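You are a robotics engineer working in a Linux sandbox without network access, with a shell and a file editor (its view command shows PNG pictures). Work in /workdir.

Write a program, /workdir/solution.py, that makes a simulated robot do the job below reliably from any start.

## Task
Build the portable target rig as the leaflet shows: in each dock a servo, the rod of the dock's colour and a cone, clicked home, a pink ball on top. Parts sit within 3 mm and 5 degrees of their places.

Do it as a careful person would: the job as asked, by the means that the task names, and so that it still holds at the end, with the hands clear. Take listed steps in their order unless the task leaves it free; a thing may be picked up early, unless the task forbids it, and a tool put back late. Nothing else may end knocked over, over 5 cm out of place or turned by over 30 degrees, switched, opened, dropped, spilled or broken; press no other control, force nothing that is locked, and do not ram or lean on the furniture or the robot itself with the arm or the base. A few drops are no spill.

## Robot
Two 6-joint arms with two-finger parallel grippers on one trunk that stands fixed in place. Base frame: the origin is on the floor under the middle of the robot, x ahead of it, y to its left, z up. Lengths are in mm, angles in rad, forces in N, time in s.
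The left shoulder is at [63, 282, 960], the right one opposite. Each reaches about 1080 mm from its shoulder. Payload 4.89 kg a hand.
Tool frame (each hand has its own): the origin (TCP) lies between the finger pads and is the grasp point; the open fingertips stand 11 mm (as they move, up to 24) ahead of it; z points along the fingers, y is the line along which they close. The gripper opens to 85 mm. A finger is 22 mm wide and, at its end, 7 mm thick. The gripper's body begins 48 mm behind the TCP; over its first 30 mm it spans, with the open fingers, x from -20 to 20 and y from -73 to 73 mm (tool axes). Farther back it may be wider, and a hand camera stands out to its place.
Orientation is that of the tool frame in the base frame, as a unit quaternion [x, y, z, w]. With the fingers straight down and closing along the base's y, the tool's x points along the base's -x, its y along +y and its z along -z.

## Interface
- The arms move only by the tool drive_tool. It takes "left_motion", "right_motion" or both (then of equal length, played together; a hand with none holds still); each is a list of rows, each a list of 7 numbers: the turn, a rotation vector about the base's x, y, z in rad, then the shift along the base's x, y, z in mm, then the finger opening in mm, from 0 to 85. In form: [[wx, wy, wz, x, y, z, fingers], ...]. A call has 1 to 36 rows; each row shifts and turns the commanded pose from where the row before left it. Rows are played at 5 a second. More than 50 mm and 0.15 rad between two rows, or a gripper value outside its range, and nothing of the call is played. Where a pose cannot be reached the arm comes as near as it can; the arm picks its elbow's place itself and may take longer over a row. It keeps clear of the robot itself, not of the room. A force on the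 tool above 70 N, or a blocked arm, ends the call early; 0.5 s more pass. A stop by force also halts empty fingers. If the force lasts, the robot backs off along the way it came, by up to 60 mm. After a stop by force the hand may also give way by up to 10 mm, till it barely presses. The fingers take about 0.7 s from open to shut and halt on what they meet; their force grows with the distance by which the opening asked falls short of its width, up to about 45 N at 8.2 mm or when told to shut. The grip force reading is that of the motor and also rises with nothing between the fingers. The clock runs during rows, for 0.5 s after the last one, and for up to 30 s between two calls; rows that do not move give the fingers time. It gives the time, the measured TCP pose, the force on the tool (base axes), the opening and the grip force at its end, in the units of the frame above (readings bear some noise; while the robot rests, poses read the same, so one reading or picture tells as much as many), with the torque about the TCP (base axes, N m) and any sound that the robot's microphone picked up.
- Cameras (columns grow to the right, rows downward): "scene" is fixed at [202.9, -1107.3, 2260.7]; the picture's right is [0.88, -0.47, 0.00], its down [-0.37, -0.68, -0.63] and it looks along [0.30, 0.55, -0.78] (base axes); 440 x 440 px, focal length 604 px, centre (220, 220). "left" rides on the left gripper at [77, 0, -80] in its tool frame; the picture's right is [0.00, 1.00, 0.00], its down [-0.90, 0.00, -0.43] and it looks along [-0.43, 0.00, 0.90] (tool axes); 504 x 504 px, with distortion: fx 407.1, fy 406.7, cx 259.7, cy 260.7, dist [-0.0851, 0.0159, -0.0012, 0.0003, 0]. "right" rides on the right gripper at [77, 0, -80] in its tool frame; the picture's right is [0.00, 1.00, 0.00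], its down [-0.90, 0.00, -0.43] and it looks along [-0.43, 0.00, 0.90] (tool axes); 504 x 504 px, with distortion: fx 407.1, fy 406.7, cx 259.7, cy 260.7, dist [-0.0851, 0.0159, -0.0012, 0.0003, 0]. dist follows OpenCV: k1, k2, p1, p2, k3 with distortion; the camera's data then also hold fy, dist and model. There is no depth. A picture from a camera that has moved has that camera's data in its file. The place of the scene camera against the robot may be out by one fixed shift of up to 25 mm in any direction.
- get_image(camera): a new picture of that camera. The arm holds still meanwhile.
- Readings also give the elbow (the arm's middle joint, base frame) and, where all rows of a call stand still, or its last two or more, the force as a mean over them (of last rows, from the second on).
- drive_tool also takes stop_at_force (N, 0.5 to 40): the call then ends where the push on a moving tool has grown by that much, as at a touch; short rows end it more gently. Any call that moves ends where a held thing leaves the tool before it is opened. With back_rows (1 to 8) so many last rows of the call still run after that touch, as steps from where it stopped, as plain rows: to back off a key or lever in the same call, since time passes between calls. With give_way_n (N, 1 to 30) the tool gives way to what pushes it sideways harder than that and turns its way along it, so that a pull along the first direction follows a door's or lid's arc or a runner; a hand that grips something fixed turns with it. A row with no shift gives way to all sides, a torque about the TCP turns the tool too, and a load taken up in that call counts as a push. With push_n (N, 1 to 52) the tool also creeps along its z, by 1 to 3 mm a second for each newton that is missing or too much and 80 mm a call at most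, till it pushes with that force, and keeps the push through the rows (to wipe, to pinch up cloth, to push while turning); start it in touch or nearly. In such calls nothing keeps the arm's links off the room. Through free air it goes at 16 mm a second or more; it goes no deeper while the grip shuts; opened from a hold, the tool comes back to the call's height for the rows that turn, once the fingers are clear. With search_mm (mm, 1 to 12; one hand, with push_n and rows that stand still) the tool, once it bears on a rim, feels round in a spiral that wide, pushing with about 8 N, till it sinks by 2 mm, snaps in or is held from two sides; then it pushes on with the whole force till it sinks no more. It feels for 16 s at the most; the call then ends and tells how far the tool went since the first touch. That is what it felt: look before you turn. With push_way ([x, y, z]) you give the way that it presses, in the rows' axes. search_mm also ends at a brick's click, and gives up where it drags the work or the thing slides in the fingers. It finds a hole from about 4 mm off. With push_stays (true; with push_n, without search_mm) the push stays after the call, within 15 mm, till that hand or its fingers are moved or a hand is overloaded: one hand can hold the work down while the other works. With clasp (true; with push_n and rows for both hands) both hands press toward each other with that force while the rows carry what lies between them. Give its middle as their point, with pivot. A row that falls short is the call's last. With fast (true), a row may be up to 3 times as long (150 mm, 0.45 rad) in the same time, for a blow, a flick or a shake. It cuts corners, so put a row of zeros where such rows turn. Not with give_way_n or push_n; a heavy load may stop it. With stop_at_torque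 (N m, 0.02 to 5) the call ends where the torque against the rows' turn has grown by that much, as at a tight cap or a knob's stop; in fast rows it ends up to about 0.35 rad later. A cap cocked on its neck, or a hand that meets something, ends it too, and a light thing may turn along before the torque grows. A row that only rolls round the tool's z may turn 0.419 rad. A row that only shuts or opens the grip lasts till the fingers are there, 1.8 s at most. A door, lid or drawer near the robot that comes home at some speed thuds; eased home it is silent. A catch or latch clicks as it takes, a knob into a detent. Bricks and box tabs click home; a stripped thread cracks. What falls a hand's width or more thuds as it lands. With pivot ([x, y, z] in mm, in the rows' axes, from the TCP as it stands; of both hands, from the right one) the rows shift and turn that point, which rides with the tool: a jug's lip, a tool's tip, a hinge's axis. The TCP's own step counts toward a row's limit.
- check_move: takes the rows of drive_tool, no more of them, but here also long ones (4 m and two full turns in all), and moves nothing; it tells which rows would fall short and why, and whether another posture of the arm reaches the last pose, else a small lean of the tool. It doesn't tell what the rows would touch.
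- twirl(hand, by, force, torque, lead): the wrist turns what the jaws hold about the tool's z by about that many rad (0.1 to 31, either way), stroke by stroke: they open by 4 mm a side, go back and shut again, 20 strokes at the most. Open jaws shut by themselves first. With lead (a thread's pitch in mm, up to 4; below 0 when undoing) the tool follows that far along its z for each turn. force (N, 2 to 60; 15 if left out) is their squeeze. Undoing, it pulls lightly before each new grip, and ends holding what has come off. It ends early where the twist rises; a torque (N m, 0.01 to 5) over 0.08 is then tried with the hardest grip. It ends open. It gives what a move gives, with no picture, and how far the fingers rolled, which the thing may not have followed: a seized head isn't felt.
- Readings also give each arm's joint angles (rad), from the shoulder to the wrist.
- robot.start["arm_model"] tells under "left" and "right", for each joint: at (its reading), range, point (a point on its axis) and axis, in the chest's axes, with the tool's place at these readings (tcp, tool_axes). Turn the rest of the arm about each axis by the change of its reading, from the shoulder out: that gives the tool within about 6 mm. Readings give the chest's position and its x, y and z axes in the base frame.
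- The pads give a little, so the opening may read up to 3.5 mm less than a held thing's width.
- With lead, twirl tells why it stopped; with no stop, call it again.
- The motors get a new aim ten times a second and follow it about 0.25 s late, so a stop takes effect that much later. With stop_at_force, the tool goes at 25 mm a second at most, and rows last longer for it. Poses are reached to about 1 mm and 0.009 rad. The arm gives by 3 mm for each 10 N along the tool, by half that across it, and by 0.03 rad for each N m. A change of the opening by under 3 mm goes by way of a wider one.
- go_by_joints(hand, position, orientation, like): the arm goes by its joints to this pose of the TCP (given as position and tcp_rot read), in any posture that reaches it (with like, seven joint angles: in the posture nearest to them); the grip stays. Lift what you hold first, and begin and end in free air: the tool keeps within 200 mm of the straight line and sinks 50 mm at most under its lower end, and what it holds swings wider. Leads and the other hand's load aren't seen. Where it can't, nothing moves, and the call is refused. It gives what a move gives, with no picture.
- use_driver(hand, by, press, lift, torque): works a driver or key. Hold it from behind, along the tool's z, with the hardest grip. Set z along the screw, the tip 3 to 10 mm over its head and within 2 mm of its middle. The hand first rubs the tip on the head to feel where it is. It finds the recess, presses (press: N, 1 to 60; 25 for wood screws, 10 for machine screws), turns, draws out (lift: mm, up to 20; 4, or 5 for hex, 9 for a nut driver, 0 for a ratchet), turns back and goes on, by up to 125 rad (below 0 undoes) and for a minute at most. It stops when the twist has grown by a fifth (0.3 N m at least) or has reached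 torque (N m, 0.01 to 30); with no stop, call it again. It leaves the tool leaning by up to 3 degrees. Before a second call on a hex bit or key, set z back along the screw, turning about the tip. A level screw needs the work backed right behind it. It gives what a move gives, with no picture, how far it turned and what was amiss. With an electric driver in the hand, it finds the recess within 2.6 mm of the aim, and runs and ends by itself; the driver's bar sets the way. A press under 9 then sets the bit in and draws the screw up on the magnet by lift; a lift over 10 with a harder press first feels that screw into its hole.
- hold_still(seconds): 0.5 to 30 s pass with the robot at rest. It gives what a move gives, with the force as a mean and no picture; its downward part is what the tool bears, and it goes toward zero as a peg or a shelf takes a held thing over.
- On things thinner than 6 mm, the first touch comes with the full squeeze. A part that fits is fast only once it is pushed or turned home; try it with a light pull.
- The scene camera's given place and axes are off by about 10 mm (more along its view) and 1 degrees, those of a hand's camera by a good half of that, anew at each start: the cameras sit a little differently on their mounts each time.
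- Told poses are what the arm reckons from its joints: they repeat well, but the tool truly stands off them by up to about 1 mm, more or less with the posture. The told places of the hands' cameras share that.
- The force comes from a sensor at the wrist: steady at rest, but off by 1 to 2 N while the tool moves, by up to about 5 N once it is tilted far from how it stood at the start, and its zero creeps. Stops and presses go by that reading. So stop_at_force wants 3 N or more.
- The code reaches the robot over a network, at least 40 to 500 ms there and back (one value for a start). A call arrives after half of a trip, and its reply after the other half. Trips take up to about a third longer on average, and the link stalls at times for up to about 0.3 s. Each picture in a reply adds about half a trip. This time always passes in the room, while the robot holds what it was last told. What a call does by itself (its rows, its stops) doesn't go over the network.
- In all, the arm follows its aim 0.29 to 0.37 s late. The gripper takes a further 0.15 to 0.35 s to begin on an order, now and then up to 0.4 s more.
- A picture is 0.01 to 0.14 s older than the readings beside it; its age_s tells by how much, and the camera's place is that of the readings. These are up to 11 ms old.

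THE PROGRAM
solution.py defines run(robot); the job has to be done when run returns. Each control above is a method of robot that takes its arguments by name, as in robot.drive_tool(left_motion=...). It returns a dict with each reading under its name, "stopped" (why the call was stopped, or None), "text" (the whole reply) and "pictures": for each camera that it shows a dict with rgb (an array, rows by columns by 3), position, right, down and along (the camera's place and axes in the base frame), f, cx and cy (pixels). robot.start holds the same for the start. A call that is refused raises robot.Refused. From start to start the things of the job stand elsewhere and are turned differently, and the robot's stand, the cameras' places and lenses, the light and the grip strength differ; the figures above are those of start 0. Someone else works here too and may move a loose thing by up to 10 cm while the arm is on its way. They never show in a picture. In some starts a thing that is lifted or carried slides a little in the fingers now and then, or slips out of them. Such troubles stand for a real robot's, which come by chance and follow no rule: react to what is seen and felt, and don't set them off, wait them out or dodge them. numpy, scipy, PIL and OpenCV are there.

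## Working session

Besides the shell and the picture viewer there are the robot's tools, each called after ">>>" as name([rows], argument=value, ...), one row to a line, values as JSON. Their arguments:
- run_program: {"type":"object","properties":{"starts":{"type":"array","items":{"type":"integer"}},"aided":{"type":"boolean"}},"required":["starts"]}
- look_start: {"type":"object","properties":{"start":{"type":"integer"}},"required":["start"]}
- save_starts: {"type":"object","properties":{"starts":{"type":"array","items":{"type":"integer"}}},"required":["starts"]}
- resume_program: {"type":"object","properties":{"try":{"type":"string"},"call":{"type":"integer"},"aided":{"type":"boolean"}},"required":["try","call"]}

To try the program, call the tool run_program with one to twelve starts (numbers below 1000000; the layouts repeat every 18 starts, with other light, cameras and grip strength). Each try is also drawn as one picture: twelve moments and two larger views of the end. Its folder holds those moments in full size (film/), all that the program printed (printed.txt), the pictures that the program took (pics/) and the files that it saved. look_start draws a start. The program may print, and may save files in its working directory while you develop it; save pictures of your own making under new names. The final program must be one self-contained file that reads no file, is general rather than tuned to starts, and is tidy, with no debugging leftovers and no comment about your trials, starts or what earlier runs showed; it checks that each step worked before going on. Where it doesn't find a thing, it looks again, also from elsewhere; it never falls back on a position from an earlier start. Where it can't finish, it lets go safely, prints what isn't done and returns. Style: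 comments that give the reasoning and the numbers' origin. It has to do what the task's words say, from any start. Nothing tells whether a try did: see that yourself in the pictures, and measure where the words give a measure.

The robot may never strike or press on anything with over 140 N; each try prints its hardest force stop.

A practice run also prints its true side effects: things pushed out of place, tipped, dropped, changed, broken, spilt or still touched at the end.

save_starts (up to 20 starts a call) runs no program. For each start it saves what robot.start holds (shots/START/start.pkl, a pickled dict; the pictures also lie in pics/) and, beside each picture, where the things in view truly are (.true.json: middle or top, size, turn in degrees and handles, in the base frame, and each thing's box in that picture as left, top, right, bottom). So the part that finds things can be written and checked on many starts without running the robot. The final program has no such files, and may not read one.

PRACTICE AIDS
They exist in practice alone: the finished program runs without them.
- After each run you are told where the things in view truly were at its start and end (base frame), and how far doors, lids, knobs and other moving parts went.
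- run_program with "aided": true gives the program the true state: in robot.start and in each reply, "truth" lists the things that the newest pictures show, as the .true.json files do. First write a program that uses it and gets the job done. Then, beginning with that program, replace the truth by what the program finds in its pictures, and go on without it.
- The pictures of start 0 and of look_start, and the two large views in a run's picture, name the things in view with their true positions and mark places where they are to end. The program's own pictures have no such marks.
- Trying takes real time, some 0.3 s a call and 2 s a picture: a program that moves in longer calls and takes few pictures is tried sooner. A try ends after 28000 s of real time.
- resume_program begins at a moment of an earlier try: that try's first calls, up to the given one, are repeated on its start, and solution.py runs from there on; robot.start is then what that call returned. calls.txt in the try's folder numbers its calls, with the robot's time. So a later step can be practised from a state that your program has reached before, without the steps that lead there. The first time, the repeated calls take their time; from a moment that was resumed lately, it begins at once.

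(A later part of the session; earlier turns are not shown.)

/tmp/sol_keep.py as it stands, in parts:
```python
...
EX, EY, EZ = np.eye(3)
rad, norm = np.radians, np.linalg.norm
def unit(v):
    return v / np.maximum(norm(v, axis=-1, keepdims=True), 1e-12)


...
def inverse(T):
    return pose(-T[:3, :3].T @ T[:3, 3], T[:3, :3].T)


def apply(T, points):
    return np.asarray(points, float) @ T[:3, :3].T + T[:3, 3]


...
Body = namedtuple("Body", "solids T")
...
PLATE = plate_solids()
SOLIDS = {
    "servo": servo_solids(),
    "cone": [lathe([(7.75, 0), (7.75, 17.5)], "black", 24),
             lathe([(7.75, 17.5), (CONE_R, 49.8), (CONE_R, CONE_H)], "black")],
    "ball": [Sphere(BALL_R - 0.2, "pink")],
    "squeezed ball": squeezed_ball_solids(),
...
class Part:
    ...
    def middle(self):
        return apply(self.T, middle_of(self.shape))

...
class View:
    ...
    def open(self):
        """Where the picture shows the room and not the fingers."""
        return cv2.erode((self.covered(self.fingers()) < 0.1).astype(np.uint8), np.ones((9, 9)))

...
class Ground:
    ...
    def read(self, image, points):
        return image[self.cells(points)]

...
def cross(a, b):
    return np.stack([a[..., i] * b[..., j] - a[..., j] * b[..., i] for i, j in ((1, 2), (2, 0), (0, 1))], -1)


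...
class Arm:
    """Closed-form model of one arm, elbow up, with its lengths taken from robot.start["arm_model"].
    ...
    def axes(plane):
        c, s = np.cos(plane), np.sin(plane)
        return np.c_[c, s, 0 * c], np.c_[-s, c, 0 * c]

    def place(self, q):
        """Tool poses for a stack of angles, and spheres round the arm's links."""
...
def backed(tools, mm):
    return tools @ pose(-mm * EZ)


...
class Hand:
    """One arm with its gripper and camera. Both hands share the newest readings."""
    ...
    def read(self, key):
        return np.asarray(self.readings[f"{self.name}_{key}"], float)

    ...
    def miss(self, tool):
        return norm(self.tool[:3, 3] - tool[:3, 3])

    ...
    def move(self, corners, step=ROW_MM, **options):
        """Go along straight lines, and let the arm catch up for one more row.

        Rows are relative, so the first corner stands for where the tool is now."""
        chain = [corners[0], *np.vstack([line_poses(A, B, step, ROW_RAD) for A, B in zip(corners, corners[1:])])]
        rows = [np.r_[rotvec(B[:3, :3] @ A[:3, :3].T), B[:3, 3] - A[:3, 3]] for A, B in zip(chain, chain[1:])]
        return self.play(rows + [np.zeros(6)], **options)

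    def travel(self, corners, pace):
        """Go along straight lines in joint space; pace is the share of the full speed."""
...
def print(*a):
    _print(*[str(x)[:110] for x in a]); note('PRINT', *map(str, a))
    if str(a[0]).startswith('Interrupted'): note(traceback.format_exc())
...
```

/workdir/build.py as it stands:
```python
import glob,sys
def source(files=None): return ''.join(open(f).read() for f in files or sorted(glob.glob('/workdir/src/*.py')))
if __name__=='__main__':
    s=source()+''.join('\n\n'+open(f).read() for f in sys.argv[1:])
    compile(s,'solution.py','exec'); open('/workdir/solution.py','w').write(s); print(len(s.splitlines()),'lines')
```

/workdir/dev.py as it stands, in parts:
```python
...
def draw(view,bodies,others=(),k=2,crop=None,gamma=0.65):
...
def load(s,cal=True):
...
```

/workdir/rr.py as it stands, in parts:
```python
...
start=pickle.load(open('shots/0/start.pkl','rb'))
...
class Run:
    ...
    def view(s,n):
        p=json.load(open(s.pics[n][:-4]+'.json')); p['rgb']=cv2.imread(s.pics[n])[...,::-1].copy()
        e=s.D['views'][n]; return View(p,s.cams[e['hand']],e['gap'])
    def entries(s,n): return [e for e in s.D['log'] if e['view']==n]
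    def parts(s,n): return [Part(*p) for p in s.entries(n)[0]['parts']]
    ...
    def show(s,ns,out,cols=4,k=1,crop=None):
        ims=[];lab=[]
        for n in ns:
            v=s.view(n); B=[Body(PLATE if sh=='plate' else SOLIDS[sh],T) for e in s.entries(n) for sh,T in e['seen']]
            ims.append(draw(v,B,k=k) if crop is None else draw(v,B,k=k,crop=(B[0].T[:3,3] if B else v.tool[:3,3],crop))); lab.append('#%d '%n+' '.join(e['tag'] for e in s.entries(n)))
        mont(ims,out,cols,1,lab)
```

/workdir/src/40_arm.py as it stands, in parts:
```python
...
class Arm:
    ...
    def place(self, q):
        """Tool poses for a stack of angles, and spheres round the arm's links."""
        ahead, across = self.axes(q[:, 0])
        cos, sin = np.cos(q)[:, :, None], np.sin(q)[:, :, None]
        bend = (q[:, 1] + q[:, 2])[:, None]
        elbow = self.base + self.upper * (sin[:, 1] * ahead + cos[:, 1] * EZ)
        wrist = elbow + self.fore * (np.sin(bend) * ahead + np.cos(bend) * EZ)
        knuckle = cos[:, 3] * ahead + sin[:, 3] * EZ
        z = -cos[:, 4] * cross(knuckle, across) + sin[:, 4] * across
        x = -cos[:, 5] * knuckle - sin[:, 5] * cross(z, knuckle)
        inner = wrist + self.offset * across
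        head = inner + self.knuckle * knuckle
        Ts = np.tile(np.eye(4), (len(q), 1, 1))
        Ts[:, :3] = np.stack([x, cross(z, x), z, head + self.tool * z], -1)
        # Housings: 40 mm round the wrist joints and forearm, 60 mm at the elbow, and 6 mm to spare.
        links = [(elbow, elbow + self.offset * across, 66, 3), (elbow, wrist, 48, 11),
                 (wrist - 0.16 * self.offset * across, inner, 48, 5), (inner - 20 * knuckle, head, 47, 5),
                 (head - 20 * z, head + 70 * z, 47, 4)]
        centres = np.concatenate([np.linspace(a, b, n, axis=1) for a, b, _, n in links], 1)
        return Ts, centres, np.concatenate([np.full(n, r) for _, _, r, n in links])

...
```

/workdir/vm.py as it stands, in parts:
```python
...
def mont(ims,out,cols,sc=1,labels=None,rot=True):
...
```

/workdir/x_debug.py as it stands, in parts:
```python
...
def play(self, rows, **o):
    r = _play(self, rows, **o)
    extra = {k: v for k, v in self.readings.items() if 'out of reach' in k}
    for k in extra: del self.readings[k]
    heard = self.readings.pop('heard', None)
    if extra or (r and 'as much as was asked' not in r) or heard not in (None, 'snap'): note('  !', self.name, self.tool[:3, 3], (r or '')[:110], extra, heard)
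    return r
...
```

```bash
cd /workdir; cat > x_probe.py <<'E'
import pickle
from scipy.optimize import least_squares
def run(robot):
    readings = dict(robot.start); hand = Hand('left', robot, readings); arm = hand.arm
    right = Hand('right', robot, readings); right.move([right.tool, right.arm.parked])
    foot = np.array([820., 507, 742]); top = foot + 170 * EZ; out = []
    def q_for(al, ac, z, pitch):
        def f(x):
            q = np.r_[x, pitch, -1.15, 0][None]; ah, acr = arm.axes(q[:, 0])
            w = arm.place(q)[1][0, 13]
            return w + al * ah[0] + np.sign(arm.offset) * ac * acr[0] - (top + z * EZ)
        return np.r_[least_squares(f, [0.1, 1.0, 0.9]).x, pitch, -1.15, 0]
    probes = [(0, 0, .1), (0, 30, .1), (0, -25, .1), (0, 60, .1), (0, 95, .1), (0, 127, .1), (-45, 0, .1), (-85, 0, .1), (-85, 35, .1), (-85, -25, .1), (25, 0, .1), (25, 35, .1), (45, 0, .1), (45, 35, .1),
              (50, 127, .1), (100, 127, .1), (100, 100, .1), (-35, 127, .1), (0, 127, 1.2), (-20, 127, 1.2), (-25, 127, .7), (-45, 127, .7), (20, 127, .7), (0, -50, .1), (0, 155, .1), (62, 20, .1)]
    hand.travel([q_for(0, 0, 200, .1)], 1)
    for al, ac, pitch in probes:
        hand.travel([q_for(al, ac, 125, pitch), q_for(al, ac, 95, pitch)], 1)
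        hit = None
        for z in np.arange(92, 20, -3.0):
            goal = arm.place(q_for(al, ac, z, pitch)[None])[0][0]
            for k in [k for k in readings if 'leant' in k]: del readings[k]
            cmd = goal if z == 92 else cmd
            hand.move([hand.tool if z == 92 else cmd, goal]); cmd = goal
            hit = [k for k in readings if 'leant' in k]
            if hit or hand.miss(goal) > 3.5: break
        tr = [t for t in robot.get_image(camera='scene')['truth'] if 'blue' in t['name']]
        out.append(dict(al=al, ac=ac, pitch=pitch, z=z, hit=hit, q=hand.angles, tool=hand.tool, miss=hand.miss(goal), rod=tr, was=top.copy()))
        hand.travel([q_for(al, ac, 125, pitch)], 1)
        tr = [t for t in robot.get_image(camera='scene')['truth'] if 'blue' in t['name']]
        if tr: top = foot + 170 * unit(np.array(tr[0]['centre']) - foot)
        pickle.dump(out, open('probe.pkl', 'wb'))
E
python3 build.py x_probe.py
```

```text
2216 lines
```

>>> run_program(starts=[5], aided=true)

```text
start 5: the program ran to its end; ended at 655 s after 574 calls; force stops 0; side effects: none; picture: runs/016_start5/film.png
truly, at the start (base frame, mm): target ball middle [920.0, -455.0, 769.0], turned 43.0 degrees; target ball middle [739.0, -264.0, 775.0], turned -89.0 degrees; target ball middle [730.0, -462.0, 769.0], turned 150.0 degrees; target ball middle [663.0, -221.0, 775.0], turned -89.0 degrees; target ball middle [689.0, -16.0, 769.0], turned 89.0 degrees; target servo middle [1030.0, 515.0, 782.0], turned -10.0 degrees; red grip rod middle [814.0, 381.0, 787.0], turned -59.0 degrees; ball cone middle [993.0, -115.0, 769.0], turned 161.0 degrees; target servo middle [706.0, 212.0, 782.0], turned -147.0 degrees; blue grip rod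 middle [820.0, 507.0, 827.0], turned -59.0 degrees; ball cone middle [917.0, -314.0, 779.0], turned 176.0 degrees; target servo middle [996.0, 234.0, 782.0], turned 153.0 degrees; yellow grip rod middle [778.0, 441.0, 797.0], turned -59.0 degrees; ball cone middle [953.0, 62.0, 757.0], turned 32.0 degrees; target servo middle [1034.0, 403.0, 782.0], turned -143.0 degrees; green grip rod middle [892.0, 387.0, 817.0], turned -59.0 degrees
truly, at the end (base frame, mm): target ball middle [920.0, -455.0, 769.0], turned 43.0 degrees; target ball middle [739.0, -264.0, 775.0], turned -89.0 degrees; target ball middle [730.0, -462.0, 769.0], turned 150.0 degrees; target ball middle [663.0, -221.0, 775.0], turned -89.0 degrees; target ball middle [689.0, -16.0, 769.0], turned 89.0 degrees; target servo middle [1030.0, 515.0, 782.0], turned -10.0 degrees; red grip rod middle [814.0, 381.0, 787.0], turned -59.0 degrees; ball cone middle [993.0, -115.0, 769.0], turned 161.0 degrees; target servo middle [706.0, 212.0, 782.0], turned -147.0 degrees; blue grip rod middle [830.0, 505.0, 827.0], turned -48.0 degrees; ball cone middle [917.0, -314.0, 779.0], turned 176.0 degrees; target servo middle [995.0, 234.0, 782.0], turned 153.0 degrees; yellow grip rod middle [778.0, 442.0, 797.0], turned -59.0 degrees; ball cone middle [953.0, 62.0, 757.0], turned 32.0 degrees; target servo middle [1034.0, 403.0, 782.0], turned -143.0 degrees; green grip rod middle [886.0, 390.0, 817.0], turned -65.0 degrees
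```

```bash
cd /workdir; cat > t3.py <<'E'
from rr import *
arm=Arm('left',pickle.load(open('shots/5/start.pkl','rb'))); foot=np.array([820.,507,742])
for e in pickle.load(open('runs/016_start5/probe.pkl','rb')):
    top=foot+170*unit(np.array(e['rod'][0]['centre'])-foot) if e['rod'] else e['was']
    q=e['q'][None]; _,c,r=arm.place(q); c=c[0]; ah,ac=arm.axes(q[:,0]); ac=ac[0]*np.sign(arm.offset); f=unit(c[13]-c[3]); dn=np.cross(f,ac); dn*=-np.sign(dn[2])
    d=top-c[13]; kn=unit(c[23]-c[19]); kd=np.cross(kn,ac); kd*=-np.sign(kd[2]); d2=top-c[18]
    dist=norm(c-top,axis=1)-r
    print('%4d %4d %.1f z%3d miss %.1f'%(e['al'],e['ac'],e['pitch'],e['z'],e['miss']),'fore',np.array([d@f,d@dn,d@ac]).round(),'knuck',np.array([d2@kn,d2@kd,d2@ac]).round(),'model %.0f @%d'%(dist.min(),dist.argmin()),'moved %.0f'%norm(top-e['was']),len(e['rod']),[h[9:].replace(' leant on something, up to','') for h in e['hit']])
E
python3 t3.py
```

```text
   0    0 0.1 z 59 miss 3.3 fore [23. 57. -1.] knuck [  -6.   61. -135.] model 14 @13 moved 0 1 ['forearm 13 N']
   0   30 0.1 z 59 miss 1.6 fore [24. 55. 28.] knuck [  -4.   60. -106.] model 13 @15 moved 3 1 ['forearm 7 N']
   0  -25 0.1 z 50 miss 3.5 fore [ 19.  50. -25.] knuck [  -6.   53. -159.] model 5 @14 moved 0 1 ['forearm 11 N']
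   0   60 0.1 z 35 miss 2.4 fore [14. 34. 61.] knuck [ -4.  37. -73.] model -11 @16 moved 2 1 ['forearm 10 N']
   0   95 0.1 z 35 miss 1.8 fore [14. 34. 95.] knuck [ -4.  37. -39.] model -11 @17 moved 0 1 ['forearm 8 N']
   0  127 0.1 z 41 miss 4.2 fore [ 18.  49. 127.] knuck [-6. 51. -7.] model 4 @18 moved 2 1 []
 -45    0 0.1 z 47 miss 4.1 fore [-38.  60.  -1.] knuck [ -51.   50. -136.] model 12 @12 moved 0 1 []
 -85    0 0.1 z 56 miss 2.3 fore [-51.  59.  -0.] knuck [ -58.   53. -134.] model 12 @12 moved 0 1 ['forearm 9 N']
 -85   35 0.1 z 23 miss 1.0 fore [-58.  27.  51.] knuck [-61.  20. -83.] model 13 @12 moved 18 1 []
 -85  -25 0.1 z 50 miss 2.6 fore [-62.  53. -35.] knuck [ -68.   44. -169.] model 17 @11 moved 10 1 ['forearm 9 N']
  25    0 0.1 z 59 miss 3.1 fore [49. 44.  0.] knuck [  17.   64. -134.] model 18 @13 moved 2 1 ['forearm 13 N']
  25   35 0.1 z 53 miss 3.9 fore [46. 40. 34.] knuck [  17.   59. -100.] model 15 @15 moved 2 1 ['forearm 18 N']
  45    0 0.1 z 53 miss 1.4 fore [66. 25. -0.] knuck [  39.   59. -134.] model 22 @13 moved 0 1 ['forearm 7 N']
  45   35 0.1 z 32 miss 0.9 fore [60.  4. 45.] knuck [ 45.  39. -89.] model 13 @16 moved 12 1 ['forearm 5 N']
  50  127 0.1 z 44 miss 3.7 fore [ 69.  16. 128.] knuck [44. 56. -6.] model 9 @21 moved 2 1 []
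 100  127 0.1 z 23 miss 4.7 fore [ 98. -40. 124.] knuck [ 96.  45. -10.] model -2 @25 moved 0 1 []
 100  100 0.1 z 23 miss 0.5 fore [ 90. -50. 100.] knuck [ 98.  32. -34.] model -4 @24 moved 0 1 []
 -35  127 0.1 z 38 miss 0.8 fore [-23.  48. 126.] knuck [-40.  35.  -8.] model -6 @19 moved 2 1 ['forearm 6 N']
   0  127 1.2 z 59 miss 0.7 fore [ 24.  55. 127.] knuck [-56.  22.  -7.] model -4 @19 moved 0 1 ['forearm 5 N']
 -20  127 1.2 z 50 miss 3.5 fore [  1.  57. 128.] knuck [-57.   2.  -6.] model -9 @19 moved 2 1 ['forearm 12 N']
 -25  127 0.7 z 53 miss 0.5 fore [-12.  60. 126.] knuck [-58.  20.  -9.] model -4 @19 moved 6 1 ['forearm 4 N']
 -45  127 0.7 z 23 miss 0.7 fore [-49.  36. 129.] knuck [-58. -19.  -5.] model -4 @19 moved 11 1 []
  20  127 0.7 z 23 miss 0.4 fore [ 41.   1. 123.] knuck [ 13.  39. -11.] model -6 @20 moved 16 1 []
   0  -50 0.1 z 23 miss 0.2 fore [  8.  22. -52.] knuck [  -2.   23. -186.] model -9 @14 moved 2 1 []
   0  155 0.1 z 32 miss 3.3 fore [ 14.  30. 154.] knuck [-2. 33. 20.] model -9 @18 moved 0 1 ['forearm 12 N']
  62   20 0.1 z 23 miss 0.5 fore [ 68. -14.  21.] knuck [  63.   30. -113.] model 22 @15 moved 4 1 []
```

```bash
cd /workdir; python3 - <<'E'
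def sub(f,a,b):
    s=open(f).read(); assert s.count(a)==1,(f,a,s.count(a)); open(f,'w').write(s.replace(a,b))
sub('src/40_arm.py','''        # Housings: 40 mm round the wrist joints and forearm, 60 mm at the elbow, and 6 mm to spare.
        links = [(elbow, elbow + self.offset * across, 66, 3), (elbow, wrist, 48, 11),
                 (wrist - 0.16 * self.offset * across, inner, 48, 5), (inner - 20 * knuckle, head, 47, 5),
                 (head - 20 * z, head + 70 * z, 47, 4)]
''','''        # The forearm takes up 61 mm round its axis, to a little past the wrist, and the wrist's housings 40 mm.
        # The spheres have about 6 mm to spare.
        links = [(elbow, elbow + self.offset * across, 66, 3), (elbow, wrist + 0.03 * (wrist - elbow), 68, 11),
                 (wrist, inner, 46, 5), (inner - 20 * knuckle, head, 47, 5), (head - 20 * z, head + 70 * z, 47, 4)]
''')
sub('x_debug.py',"if 'out of reach' in k}","if 'out of reach' in k or 'leant' in k or 'hardest' in k}")
E
cat tp.py; time python3 tp.py 2>&1 | cut -c1-200 | tail -40
```

```text
from dev import *
from multiprocessing import Pool
start=pickle.load(open('shots/0/start.pkl','rb'))
arms={h:Arm(h,start) for h in HANDS}
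def world(s):
    F=[Part(*e) for e in pickle.load(open(f'cache/parts{s}.pkl','rb'))]
    V,P=load(s); return Ground(V,P,F),F
def tilt(m): return int(round(np.degrees(np.arctan2(-m.grip.T[2,0],-m.grip.T[2,2]))))
def one(s):
    G,F=world(s); out=[]; t0=time.time(); tidied=False
    q={h:arms[h].parked for h in HANDS}
    for step in range(40):
        pl=Planner(arms,G,F)
        kinds=[k for k in KINDS if pl.open_seats(k) and any(p.kind==k for p in pl.loose)]
        if not kinds: break
        for m in pl.moves(kinds[0],not tidied):
            if not pl.has_way(m,q[m.hand]): out.append('NOWAY %s %s'%(m.part.shape,m.hand)); continue
            break
        else:
            out.append('STUCK '+str([(p.shape,p.middle) for p in pl.loose if p.kind==kinds[0]])); break
        c,T=rate(arms[m.hand],pl.room([m.part]),m.part.shape,m.grip,m.goal.T)
        q={h:arms[h].parked for h in HANDS}; q[m.hand]=backed(T@m.grip.T,BACK_OFF); tidied|=bool(m.goal.dock)
        F=[p for p in F if p is not m.part]+[m.goal]
        if not m.goal.dock or m.cost>11: out.append('%s(%d,%d)>%s %.0f %s t%d w%d'%(m.part.shape,*m.part.middle[:2],m.goal.dock or '(%d,%d%s)'%(*m.goal.middle[:2],'L'*int(m.goal.lean>.3)),m.cost,m.hand[0],tilt(m),m.grip.width))
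    return f'{s} {step} {time.time()-t0:.0f}s: '+'; '.join(out)
if __name__=='__main__':
    with Pool(2) as pool:
        for r in pool.imap(one,[int(a) for a in sys.argv[1:]] or range(18)): print(r,flush=True)
0 22 33s: ball(979,19)>(732,472) 5 l t0 w58; cone(746,-160)>(852,-560) 4 r t24 w48
1 22 38s: cone(827,-68)>(708,256) 4 l t24 w48; cone(829,-150)>(684,-8) 4 l t24 w48
2 21 37s: cone(876,-31)>(684,88) 4 r t24 w48
3 22 30s: cone(811,-41)>(684,88) 4 r t24 w48; ball(973,53)>(732,616) 5 l t0 w58
4 21 37s: ball(787,-135)>(684,-80) 5 l t0 w58
5 22 34s: cone(952,62)>(708,568L) 11 l t90 w48; cone(830,98)>(660,112) 4 l t24 w48; ball(739,-263)>green 12 r t0 w58
6 21 33s: cone(851,-44)>(708,424) 4 l t24 w48
7 22 37s: cone(1002,-56)>(708,-608) 4 r t32 w48; ball(772,-284)>(732,424) 6 l t0 w58
8 22 34s: cone(809,-42)>(708,-464) 4 r t24 w48; ball(1010,43)>(684,40) 11 l t0 w58; ball(707,-314)>green 12 r t0 w58
9 23 36s: ball(948,-125)>(684,-560) 5 r t0 w58; cone(756,-34)>(684,16) 4 r t24 w48; cone(800,-229)>(660,232) 4 r t24 w48
10 22 37s: cone(973,-119)>(684,-80) 4 r t24 w48; ball(785,-284)>(708,472) 7 l t0 w58
11 21 34s: cone(849,-47)>(684,-8) 4 r t24 w48; ball(651,-380)>blue 11 r t0 w58
12 22 39s: cone(832,-104)>(684,-104) 4 r t24 w48; cone(765,-183)>(732,424) 4 l t24 w48
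13 22 36s: cone(901,-226)>(732,376) 6 r t40 w48; cone(1013,-178)>(780,136) 4 r t32 w48
14 22 29s: cone(844,-82)>(684,280) 4 r t24 w48; ball(787,-183)>(684,64) 5 l t0 w58
15 22 29s: cone(964,40)>(684,-80) 4 l t32 w48; cone(826,-136)>(732,616) 4 l t24 w48; ball(861,-481)>blue 11 r t0 w58; ball(1048,-142)>green 12 r t0 w58
16 21 34s: cone(759,-234)>(684,-56) 4 r t24 w48; ball(780,-574)>blue 11 r t0 w58
17 23 33s: cone(848,-169)>(684,256) 4 r t24 w48; cone(792,-65)>(684,40) 4 r t24 w48; cone(1045,52)>(684,376) 14 l t56 w48
real	5m23.686s
user	10m36.630s
sys	0m1.131s
```

```bash
cd /workdir; L(){ cut -c1-140 runs/014_start$1/log.txt; }
echo == 15; L 15 | grep -A24 "DROP rod" | grep -v stock; echo == 16; L 16 | grep -B16 -m2 "could not be put" | grep -v stock; echo == 17;  L 17 | grep -B16 -m2 "could not be put" | grep -v stock;  python3 -c "
from rr import *
R=Run('014_start14'); print([(e['view'],e['tag']) for e in R.D['log'] if 36<e['view']<90]); print([(p.shape,p.middle.round(),p.dock) for p in R.parts(90) if p.kind=='servo'])
n=max(e['view'] for e in R.D['log'] if e['view']<60); R.show([n,n+1,n+2,n+3],'/tmp/a.png',4)"
```

```text
== 15
1371.8 DROP rod [851.6 159.8 926.2] 7 11
1376.9 PRINT the blue rod has slipped from the fingers; looking again
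1391.9 found blue [1042.7 116.6 746.0] 91.00
1398.5 move right blue(1042,116,745 l90)->blue cost 19.4 tilt 45 w8
1405.9 take #216  0.65 [-0.1 0.3 -0.0 -0.4 0.5 -0.8]
1413.4   felt [0.6 0.3 -0.8] [1.0 2.2 1.2]
1415.0 shut 0.00 8
1418.5 PRINT the fingers did not get the blue rod; looking again
1439.0 found blue [1043.0 116.6 746.0] 91.03
1439.0 move right blue(1042,116,745 l91)->blue cost 21.1 tilt -45 w8
1447.0 take #219  0.19 [0.2 -0.1 -0.0 0.1 -0.1 0.4]
1447.0 PRINT the blue rod is not where it was; looking again
1466.6 found blue [1042.9 116.8 746.0] 90.91
1466.6 move right blue(1042,116,746 l90)->blue cost 22.8 tilt 45 w8
1479.1 take #222  0.65 [-0.2 0.3 -0.0 -0.3 0.4 -0.4]
1486.8   felt [-0.1 1.2 -0.9] [1.0 2.7 0.7]
1488.6 shut 0.00 8
1492.4 PRINT the fingers did not get the blue rod; looking again
1512.2 found blue [1043.0 116.7 745.9] 91.13
1512.2 move right blue(1042,116,745 l91)->blue cost 27.5 tilt -45 w8
1520.7 take #225  0.23 [0.1 -0.0 -0.0 -0.0 -0.0 0.1]
== 16
 586.7 after #85  0.69 [-0.0 -0.0 0.0 -0.0 -0.3 -0.3]
 595.7 move NUDGE right green[982.4 -94.6 749.0] by [11.6 -22.2 0.0] cost 2.7
 636.6 found cone [975.0 -211.0 756.8] 70.78
 636.6 found green [982.8 -104.1 749.2] 93.99
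 650.6 move NUDGE right green[982.8 -104.1 749.2] by [-22.0 -11.9 0.0] cost -8.3
 682.8 found green [971.4 -112.4 749.6] 94.36
 689.5 move right green(971,-112,749 l94)->[732.0 256.0 746.5] cost 24.8 tilt 105 w13
 696.1 take #90  0.60 [-0.0 -0.0 0.0 0.0 0.6 0.4]
 702.3   felt [0.8 -0.0 -5.9] [0.7 0.1 0.5]
 704.7 shut 12.80 13
 707.5 held #91  0.35 [-0.0 -0.0 0.0 3.7 0.4 4.1] 12.80
 709.3 held #92  0.57 [-0.0 0.4 -0.0 -0.3 0.1 -0.1] 12.80
 714.5 set [0.6 -0.1 -1.0] [1.0 -0.3 0.3]
 717.7 after #93  0.58 [-0.3 0.2 -0.0 -0.1 -0.2 -1.5]
 717.7 PRINT the green rod could not be put in its place; looking again
 791.1 move right green(970,-111,749 l94)->[708.0 256.0 746.5] cost 28.3 tilt -105 w13
 806.5 take #116  0.72 [-0.0 0.2 0.0 -0.3 0.3 -1.0]
 812.5   felt [0.3 -0.1 -4.7] [0.5 0.1 0.4]
 815.1 shut 12.80 13
 817.9 held #117  0.60 [0.2 -0.6 -0.0 0.3 0.3 -0.4] 12.80
 819.2 held #118  0.60 [0.2 -0.6 0.0 0.4 0.3 -0.4] 12.80
 823.9 set [0.5 0.5 -0.4] [0.7 0.1 1.0]
 827.3 after #119  0.76 [-0.3 0.2 0.0 -0.2 -0.3 0.3]
 827.3 PRINT the green rod could not be put in its place; looking again
== 17
 569.1 take #74  0.72 [0.0 0.0 0.0 0.1 0.4 0.1]
 576.5 shut 8.00 8
 579.4 held #75  0.67 [0.0 -0.4 0.0 0.5 0.1 -0.7] 8.00
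 584.2 held #76  0.69 [0.1 -0.5 0.0 0.5 0.2 -0.7] 8.00
 584.2 seat #76  0.56 [0.0 -0.1 0.0 0.6 -0.7 0.0]
 589.6   press [0.8 -0.6 -0.4] True [0.4 1.5 4.8]
 593.7 after #77  0.73 [0.1 0.0 0.0 0.3 0.9 -0.5]
 593.7 move left green(887,240,816 l0)->green cost 4.4 tilt 24 w8
 598.8 take #78  0.42 [1.0 -0.0 0.0 1.7 -1.4 0.8]
 606.5 shut 8.00 8
 609.4 held #79  0.51 [-1.2 2.9 -0.0 2.5 -1.9 -0.6] 8.00
 614.3 held #80  0.52 [0.8 -0.1 -0.0 0.3 1.2 -0.1] 8.00
 614.3 seat #80  0.00 [0.0 0.0 -0.0 -1.1 0.8 0.0]
 619.0 held #81  0.56 [-0.3 -0.3 -0.0 0.5 -0.5 -0.1] 8.00
 623.1 set [0.9 -0.7 19.9] [1.8 0.4 0.6]
 626.9 after #82  0.27 [-0.7 -0.1 0.0 1.1 2.0 0.2]
 626.9 PRINT the green rod could not be put in its place; looking again
--
 897.4 take #128  0.67 [-0.0 0.0 0.0 -0.4 1.0 0.1]
 902.0   met None [0.3 0.0 0.1 -1.2 -0.6 0.9] [-0.3 0.1 1.0]
 904.9 shut 8.00 8
 907.8 held #129  0.57 [0.2 -0.4 -0.0 0.2 0.4 -0.1] 8.00
 910.0 held #130  0.56 [0.1 -0.4 -0.0 0.2 0.4 -0.2] 8.00
 910.0 seat #130  0.74 [0.1 0.0 -0.0 0.3 0.3 -0.1]
 915.8   press [1.0 0.6 -1.1] True [1.1 0.9 4.5]
 920.0 after #131  0.66 [-0.0 -0.0 0.0 -0.7 0.6 -0.5]
 920.0 move right green(971,-89,749 l94)->[660.0 136.0 746.5] cost 23.6 tilt 105 w13
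 927.6 take #132  0.53 [-0.0 -0.1 0.0 0.2 0.7 -0.0]
 934.5   felt [0.0 -0.4 -5.4] [-0.1 -0.2 0.1]
 937.5 shut 12.80 13
 940.4 held #133  0.52 [0.1 -0.2 0.0 0.3 0.1 0.5] 12.80
 942.8 held #134  0.49 [0.1 -0.2 0.0 0.3 0.1 0.5] 12.80
 948.6 set [1.1 -0.3 -0.6] [1.4 0.3 1.5]
 952.3 after #135  0.55 [0.2 -0.1 -0.0 0.3 -0.3 0.1]
 952.3 PRINT the green rod could not be put in its place; looking again
[(37, 'after'), (38, 'take'), (39, 'held')]
[('servo', array([1078.,  291.,  783.]), None), ('servo', array([ 791., -119.,  795.]), 'white'), ('servo', array([871., -44., 795.]), 'green')]
```

View /tmp/a.png

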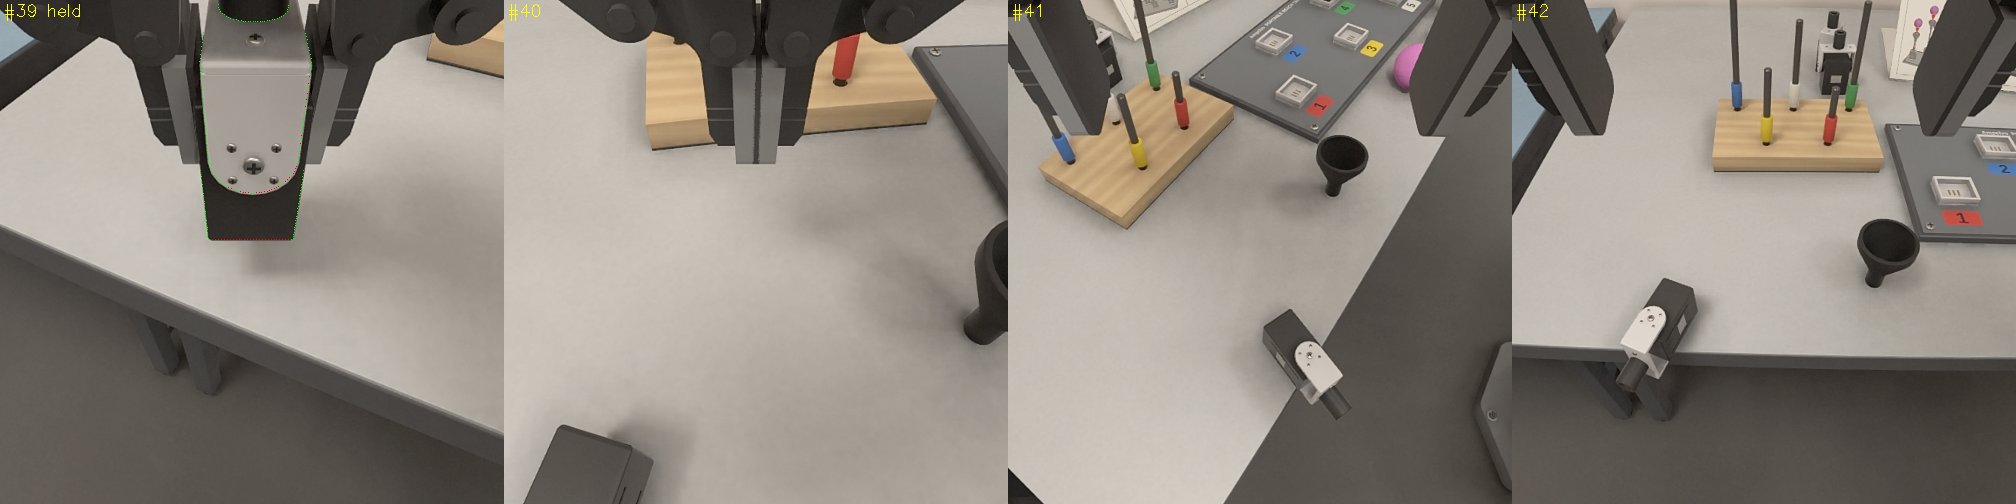

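```bash
cd /workdir; python3 -c "
from rr import *
ims=[];lab=[]
for name,ns in (('014_start15',[216,219]),('014_start17',[78,80]),('014_start14',[213])):
    R=Run(name)
    for n in ns:
        v=R.view(n); B=[Body(PLATE if sh=='plate' else SOLIDS[sh],T) for e in R.entries(n) for sh,T in e['seen']]
        ims.append(draw(v,B,k=1)); lab.append(str(n))
        if name!='014_start17':
            T=backed(v.tool,-70); print(n,'tool axes z-comp',T[2,:3],'tcp',T[:3,3],'in rod',(inverse(B[0].T)@T)[:3,3],'tip',apply(inverse(B[0].T)@T,[0,0,24.4]))
mont(ims,'/tmp/a.png',5,0.8,lab)
"; cut -c1-140 runs/014_start16/log.txt | grep -E "cone|stock|DROP" | tail -22; grep -E -B3 -A1 "found white" runs/014_start14/log.txt | cut -c1-120 | tail -22
```

```text
216 tool axes z-comp [ 0.72 -0.   -0.69] tcp [988.03  28.97 767.3 ] in rod [-23.65  -2.09 188.56] tip [ -6.36  -2.13 171.34]
219 tool axes z-comp [-0.72 -0.   -0.7 ] tcp [988.47  28.18 766.87] in rod [ 22.99   1.67 188.07] tip [  5.6    1.64 170.94]
213 tool axes z-comp [ 0.16 -0.5  -0.85] tcp [806.18  86.21 783.74] in rod [23.75 -1.77  2.26] tip [ 0.26 -1.69  8.87]
1648.3 PRINT the cone has slipped from the fingers; looking again
1665.8 found cone [819.6 4.6 767.2] 72.94
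1665.8 stock 20
1673.2 move right cone(1038,-289,769 l0)->blue cost 3.8 tilt 32 w48
1693.9 DROP cone [928.0 -32.1 1044.1] 9 16
1698.6 PRINT the cone has slipped from the fingers; looking again
1712.3 found cone [1023.8 -36.9 756.7] 71.11
1712.3 stock 20
1719.4 move right cone(846,-247,760 l62)->blue cost 6.8 tilt 40 w48
1725.3 PRINT the cone is not where it was; looking again
1741.2 found cone [852.7 -248.9 760.3] 62.12
1741.2 stock 20
1741.2 move right cone(852,-248,760 l62)->blue cost 7.4 tilt 64 w48
1778.3 move right cone(975,-210,756 l70)->yellow cost 9.0 tilt 75 w48
1812.0 move NUDGE right cone[1023.8 -36.9 756.7] by [5.6 24.4 0.0] cost -1.9
1862.1 found cone [1027.1 -24.7 757.0] 70.42
1862.1 stock 20
1935.3 stock 20
2012.3 stock 20
2221.4 stock 20
2301.3 stock 20
2316.4 PRINT Not done: the cone in the green dock, the ball in the green dock, the cone in the white dock, the ball in the white dock.
  66.2 found servo [1012.9 288.9 782.5] 0.00
  66.2 found servo [1077.5 290.6 782.8] 0.00
  66.2 found white [926.1 348.7 806.8] 0.00
  66.2 found servo [676.7 397.6 781.7] 0.00
--
 529.7 held #99  0.65 [-0.1 -0.4 -0.0 0.4 -0.3 -0.8] 8.00
 533.0 DROP rod [869.8 353.2 957.1] 1 17
 537.4 PRINT the white rod has slipped from the fingers; looking again
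 551.4 found white [817.6 338.8 763.9] 108.20
 551.4 stock 19
--
 770.1 held #151  0.11 [-0.1 0.8 -0.0 -0.7 0.1 -0.4] 8.00
 777.1 DROP rod [806.9 53.5 961.4] 16 27
 781.3 PRINT the white rod has slipped from the fingers; looking again
 797.2 found white [825.7 29.1 758.3] 93.80
 797.2 stock 19
--
1118.5   felt [-0.4 0.2 -2.8] [-0.5 1.0 1.5]
1120.1 shut 0.00 8
1123.6 PRINT the fingers did not get the white rod; looking again
1140.9 found white [823.2 26.7 747.8] 91.90
1140.9 stock 19
```

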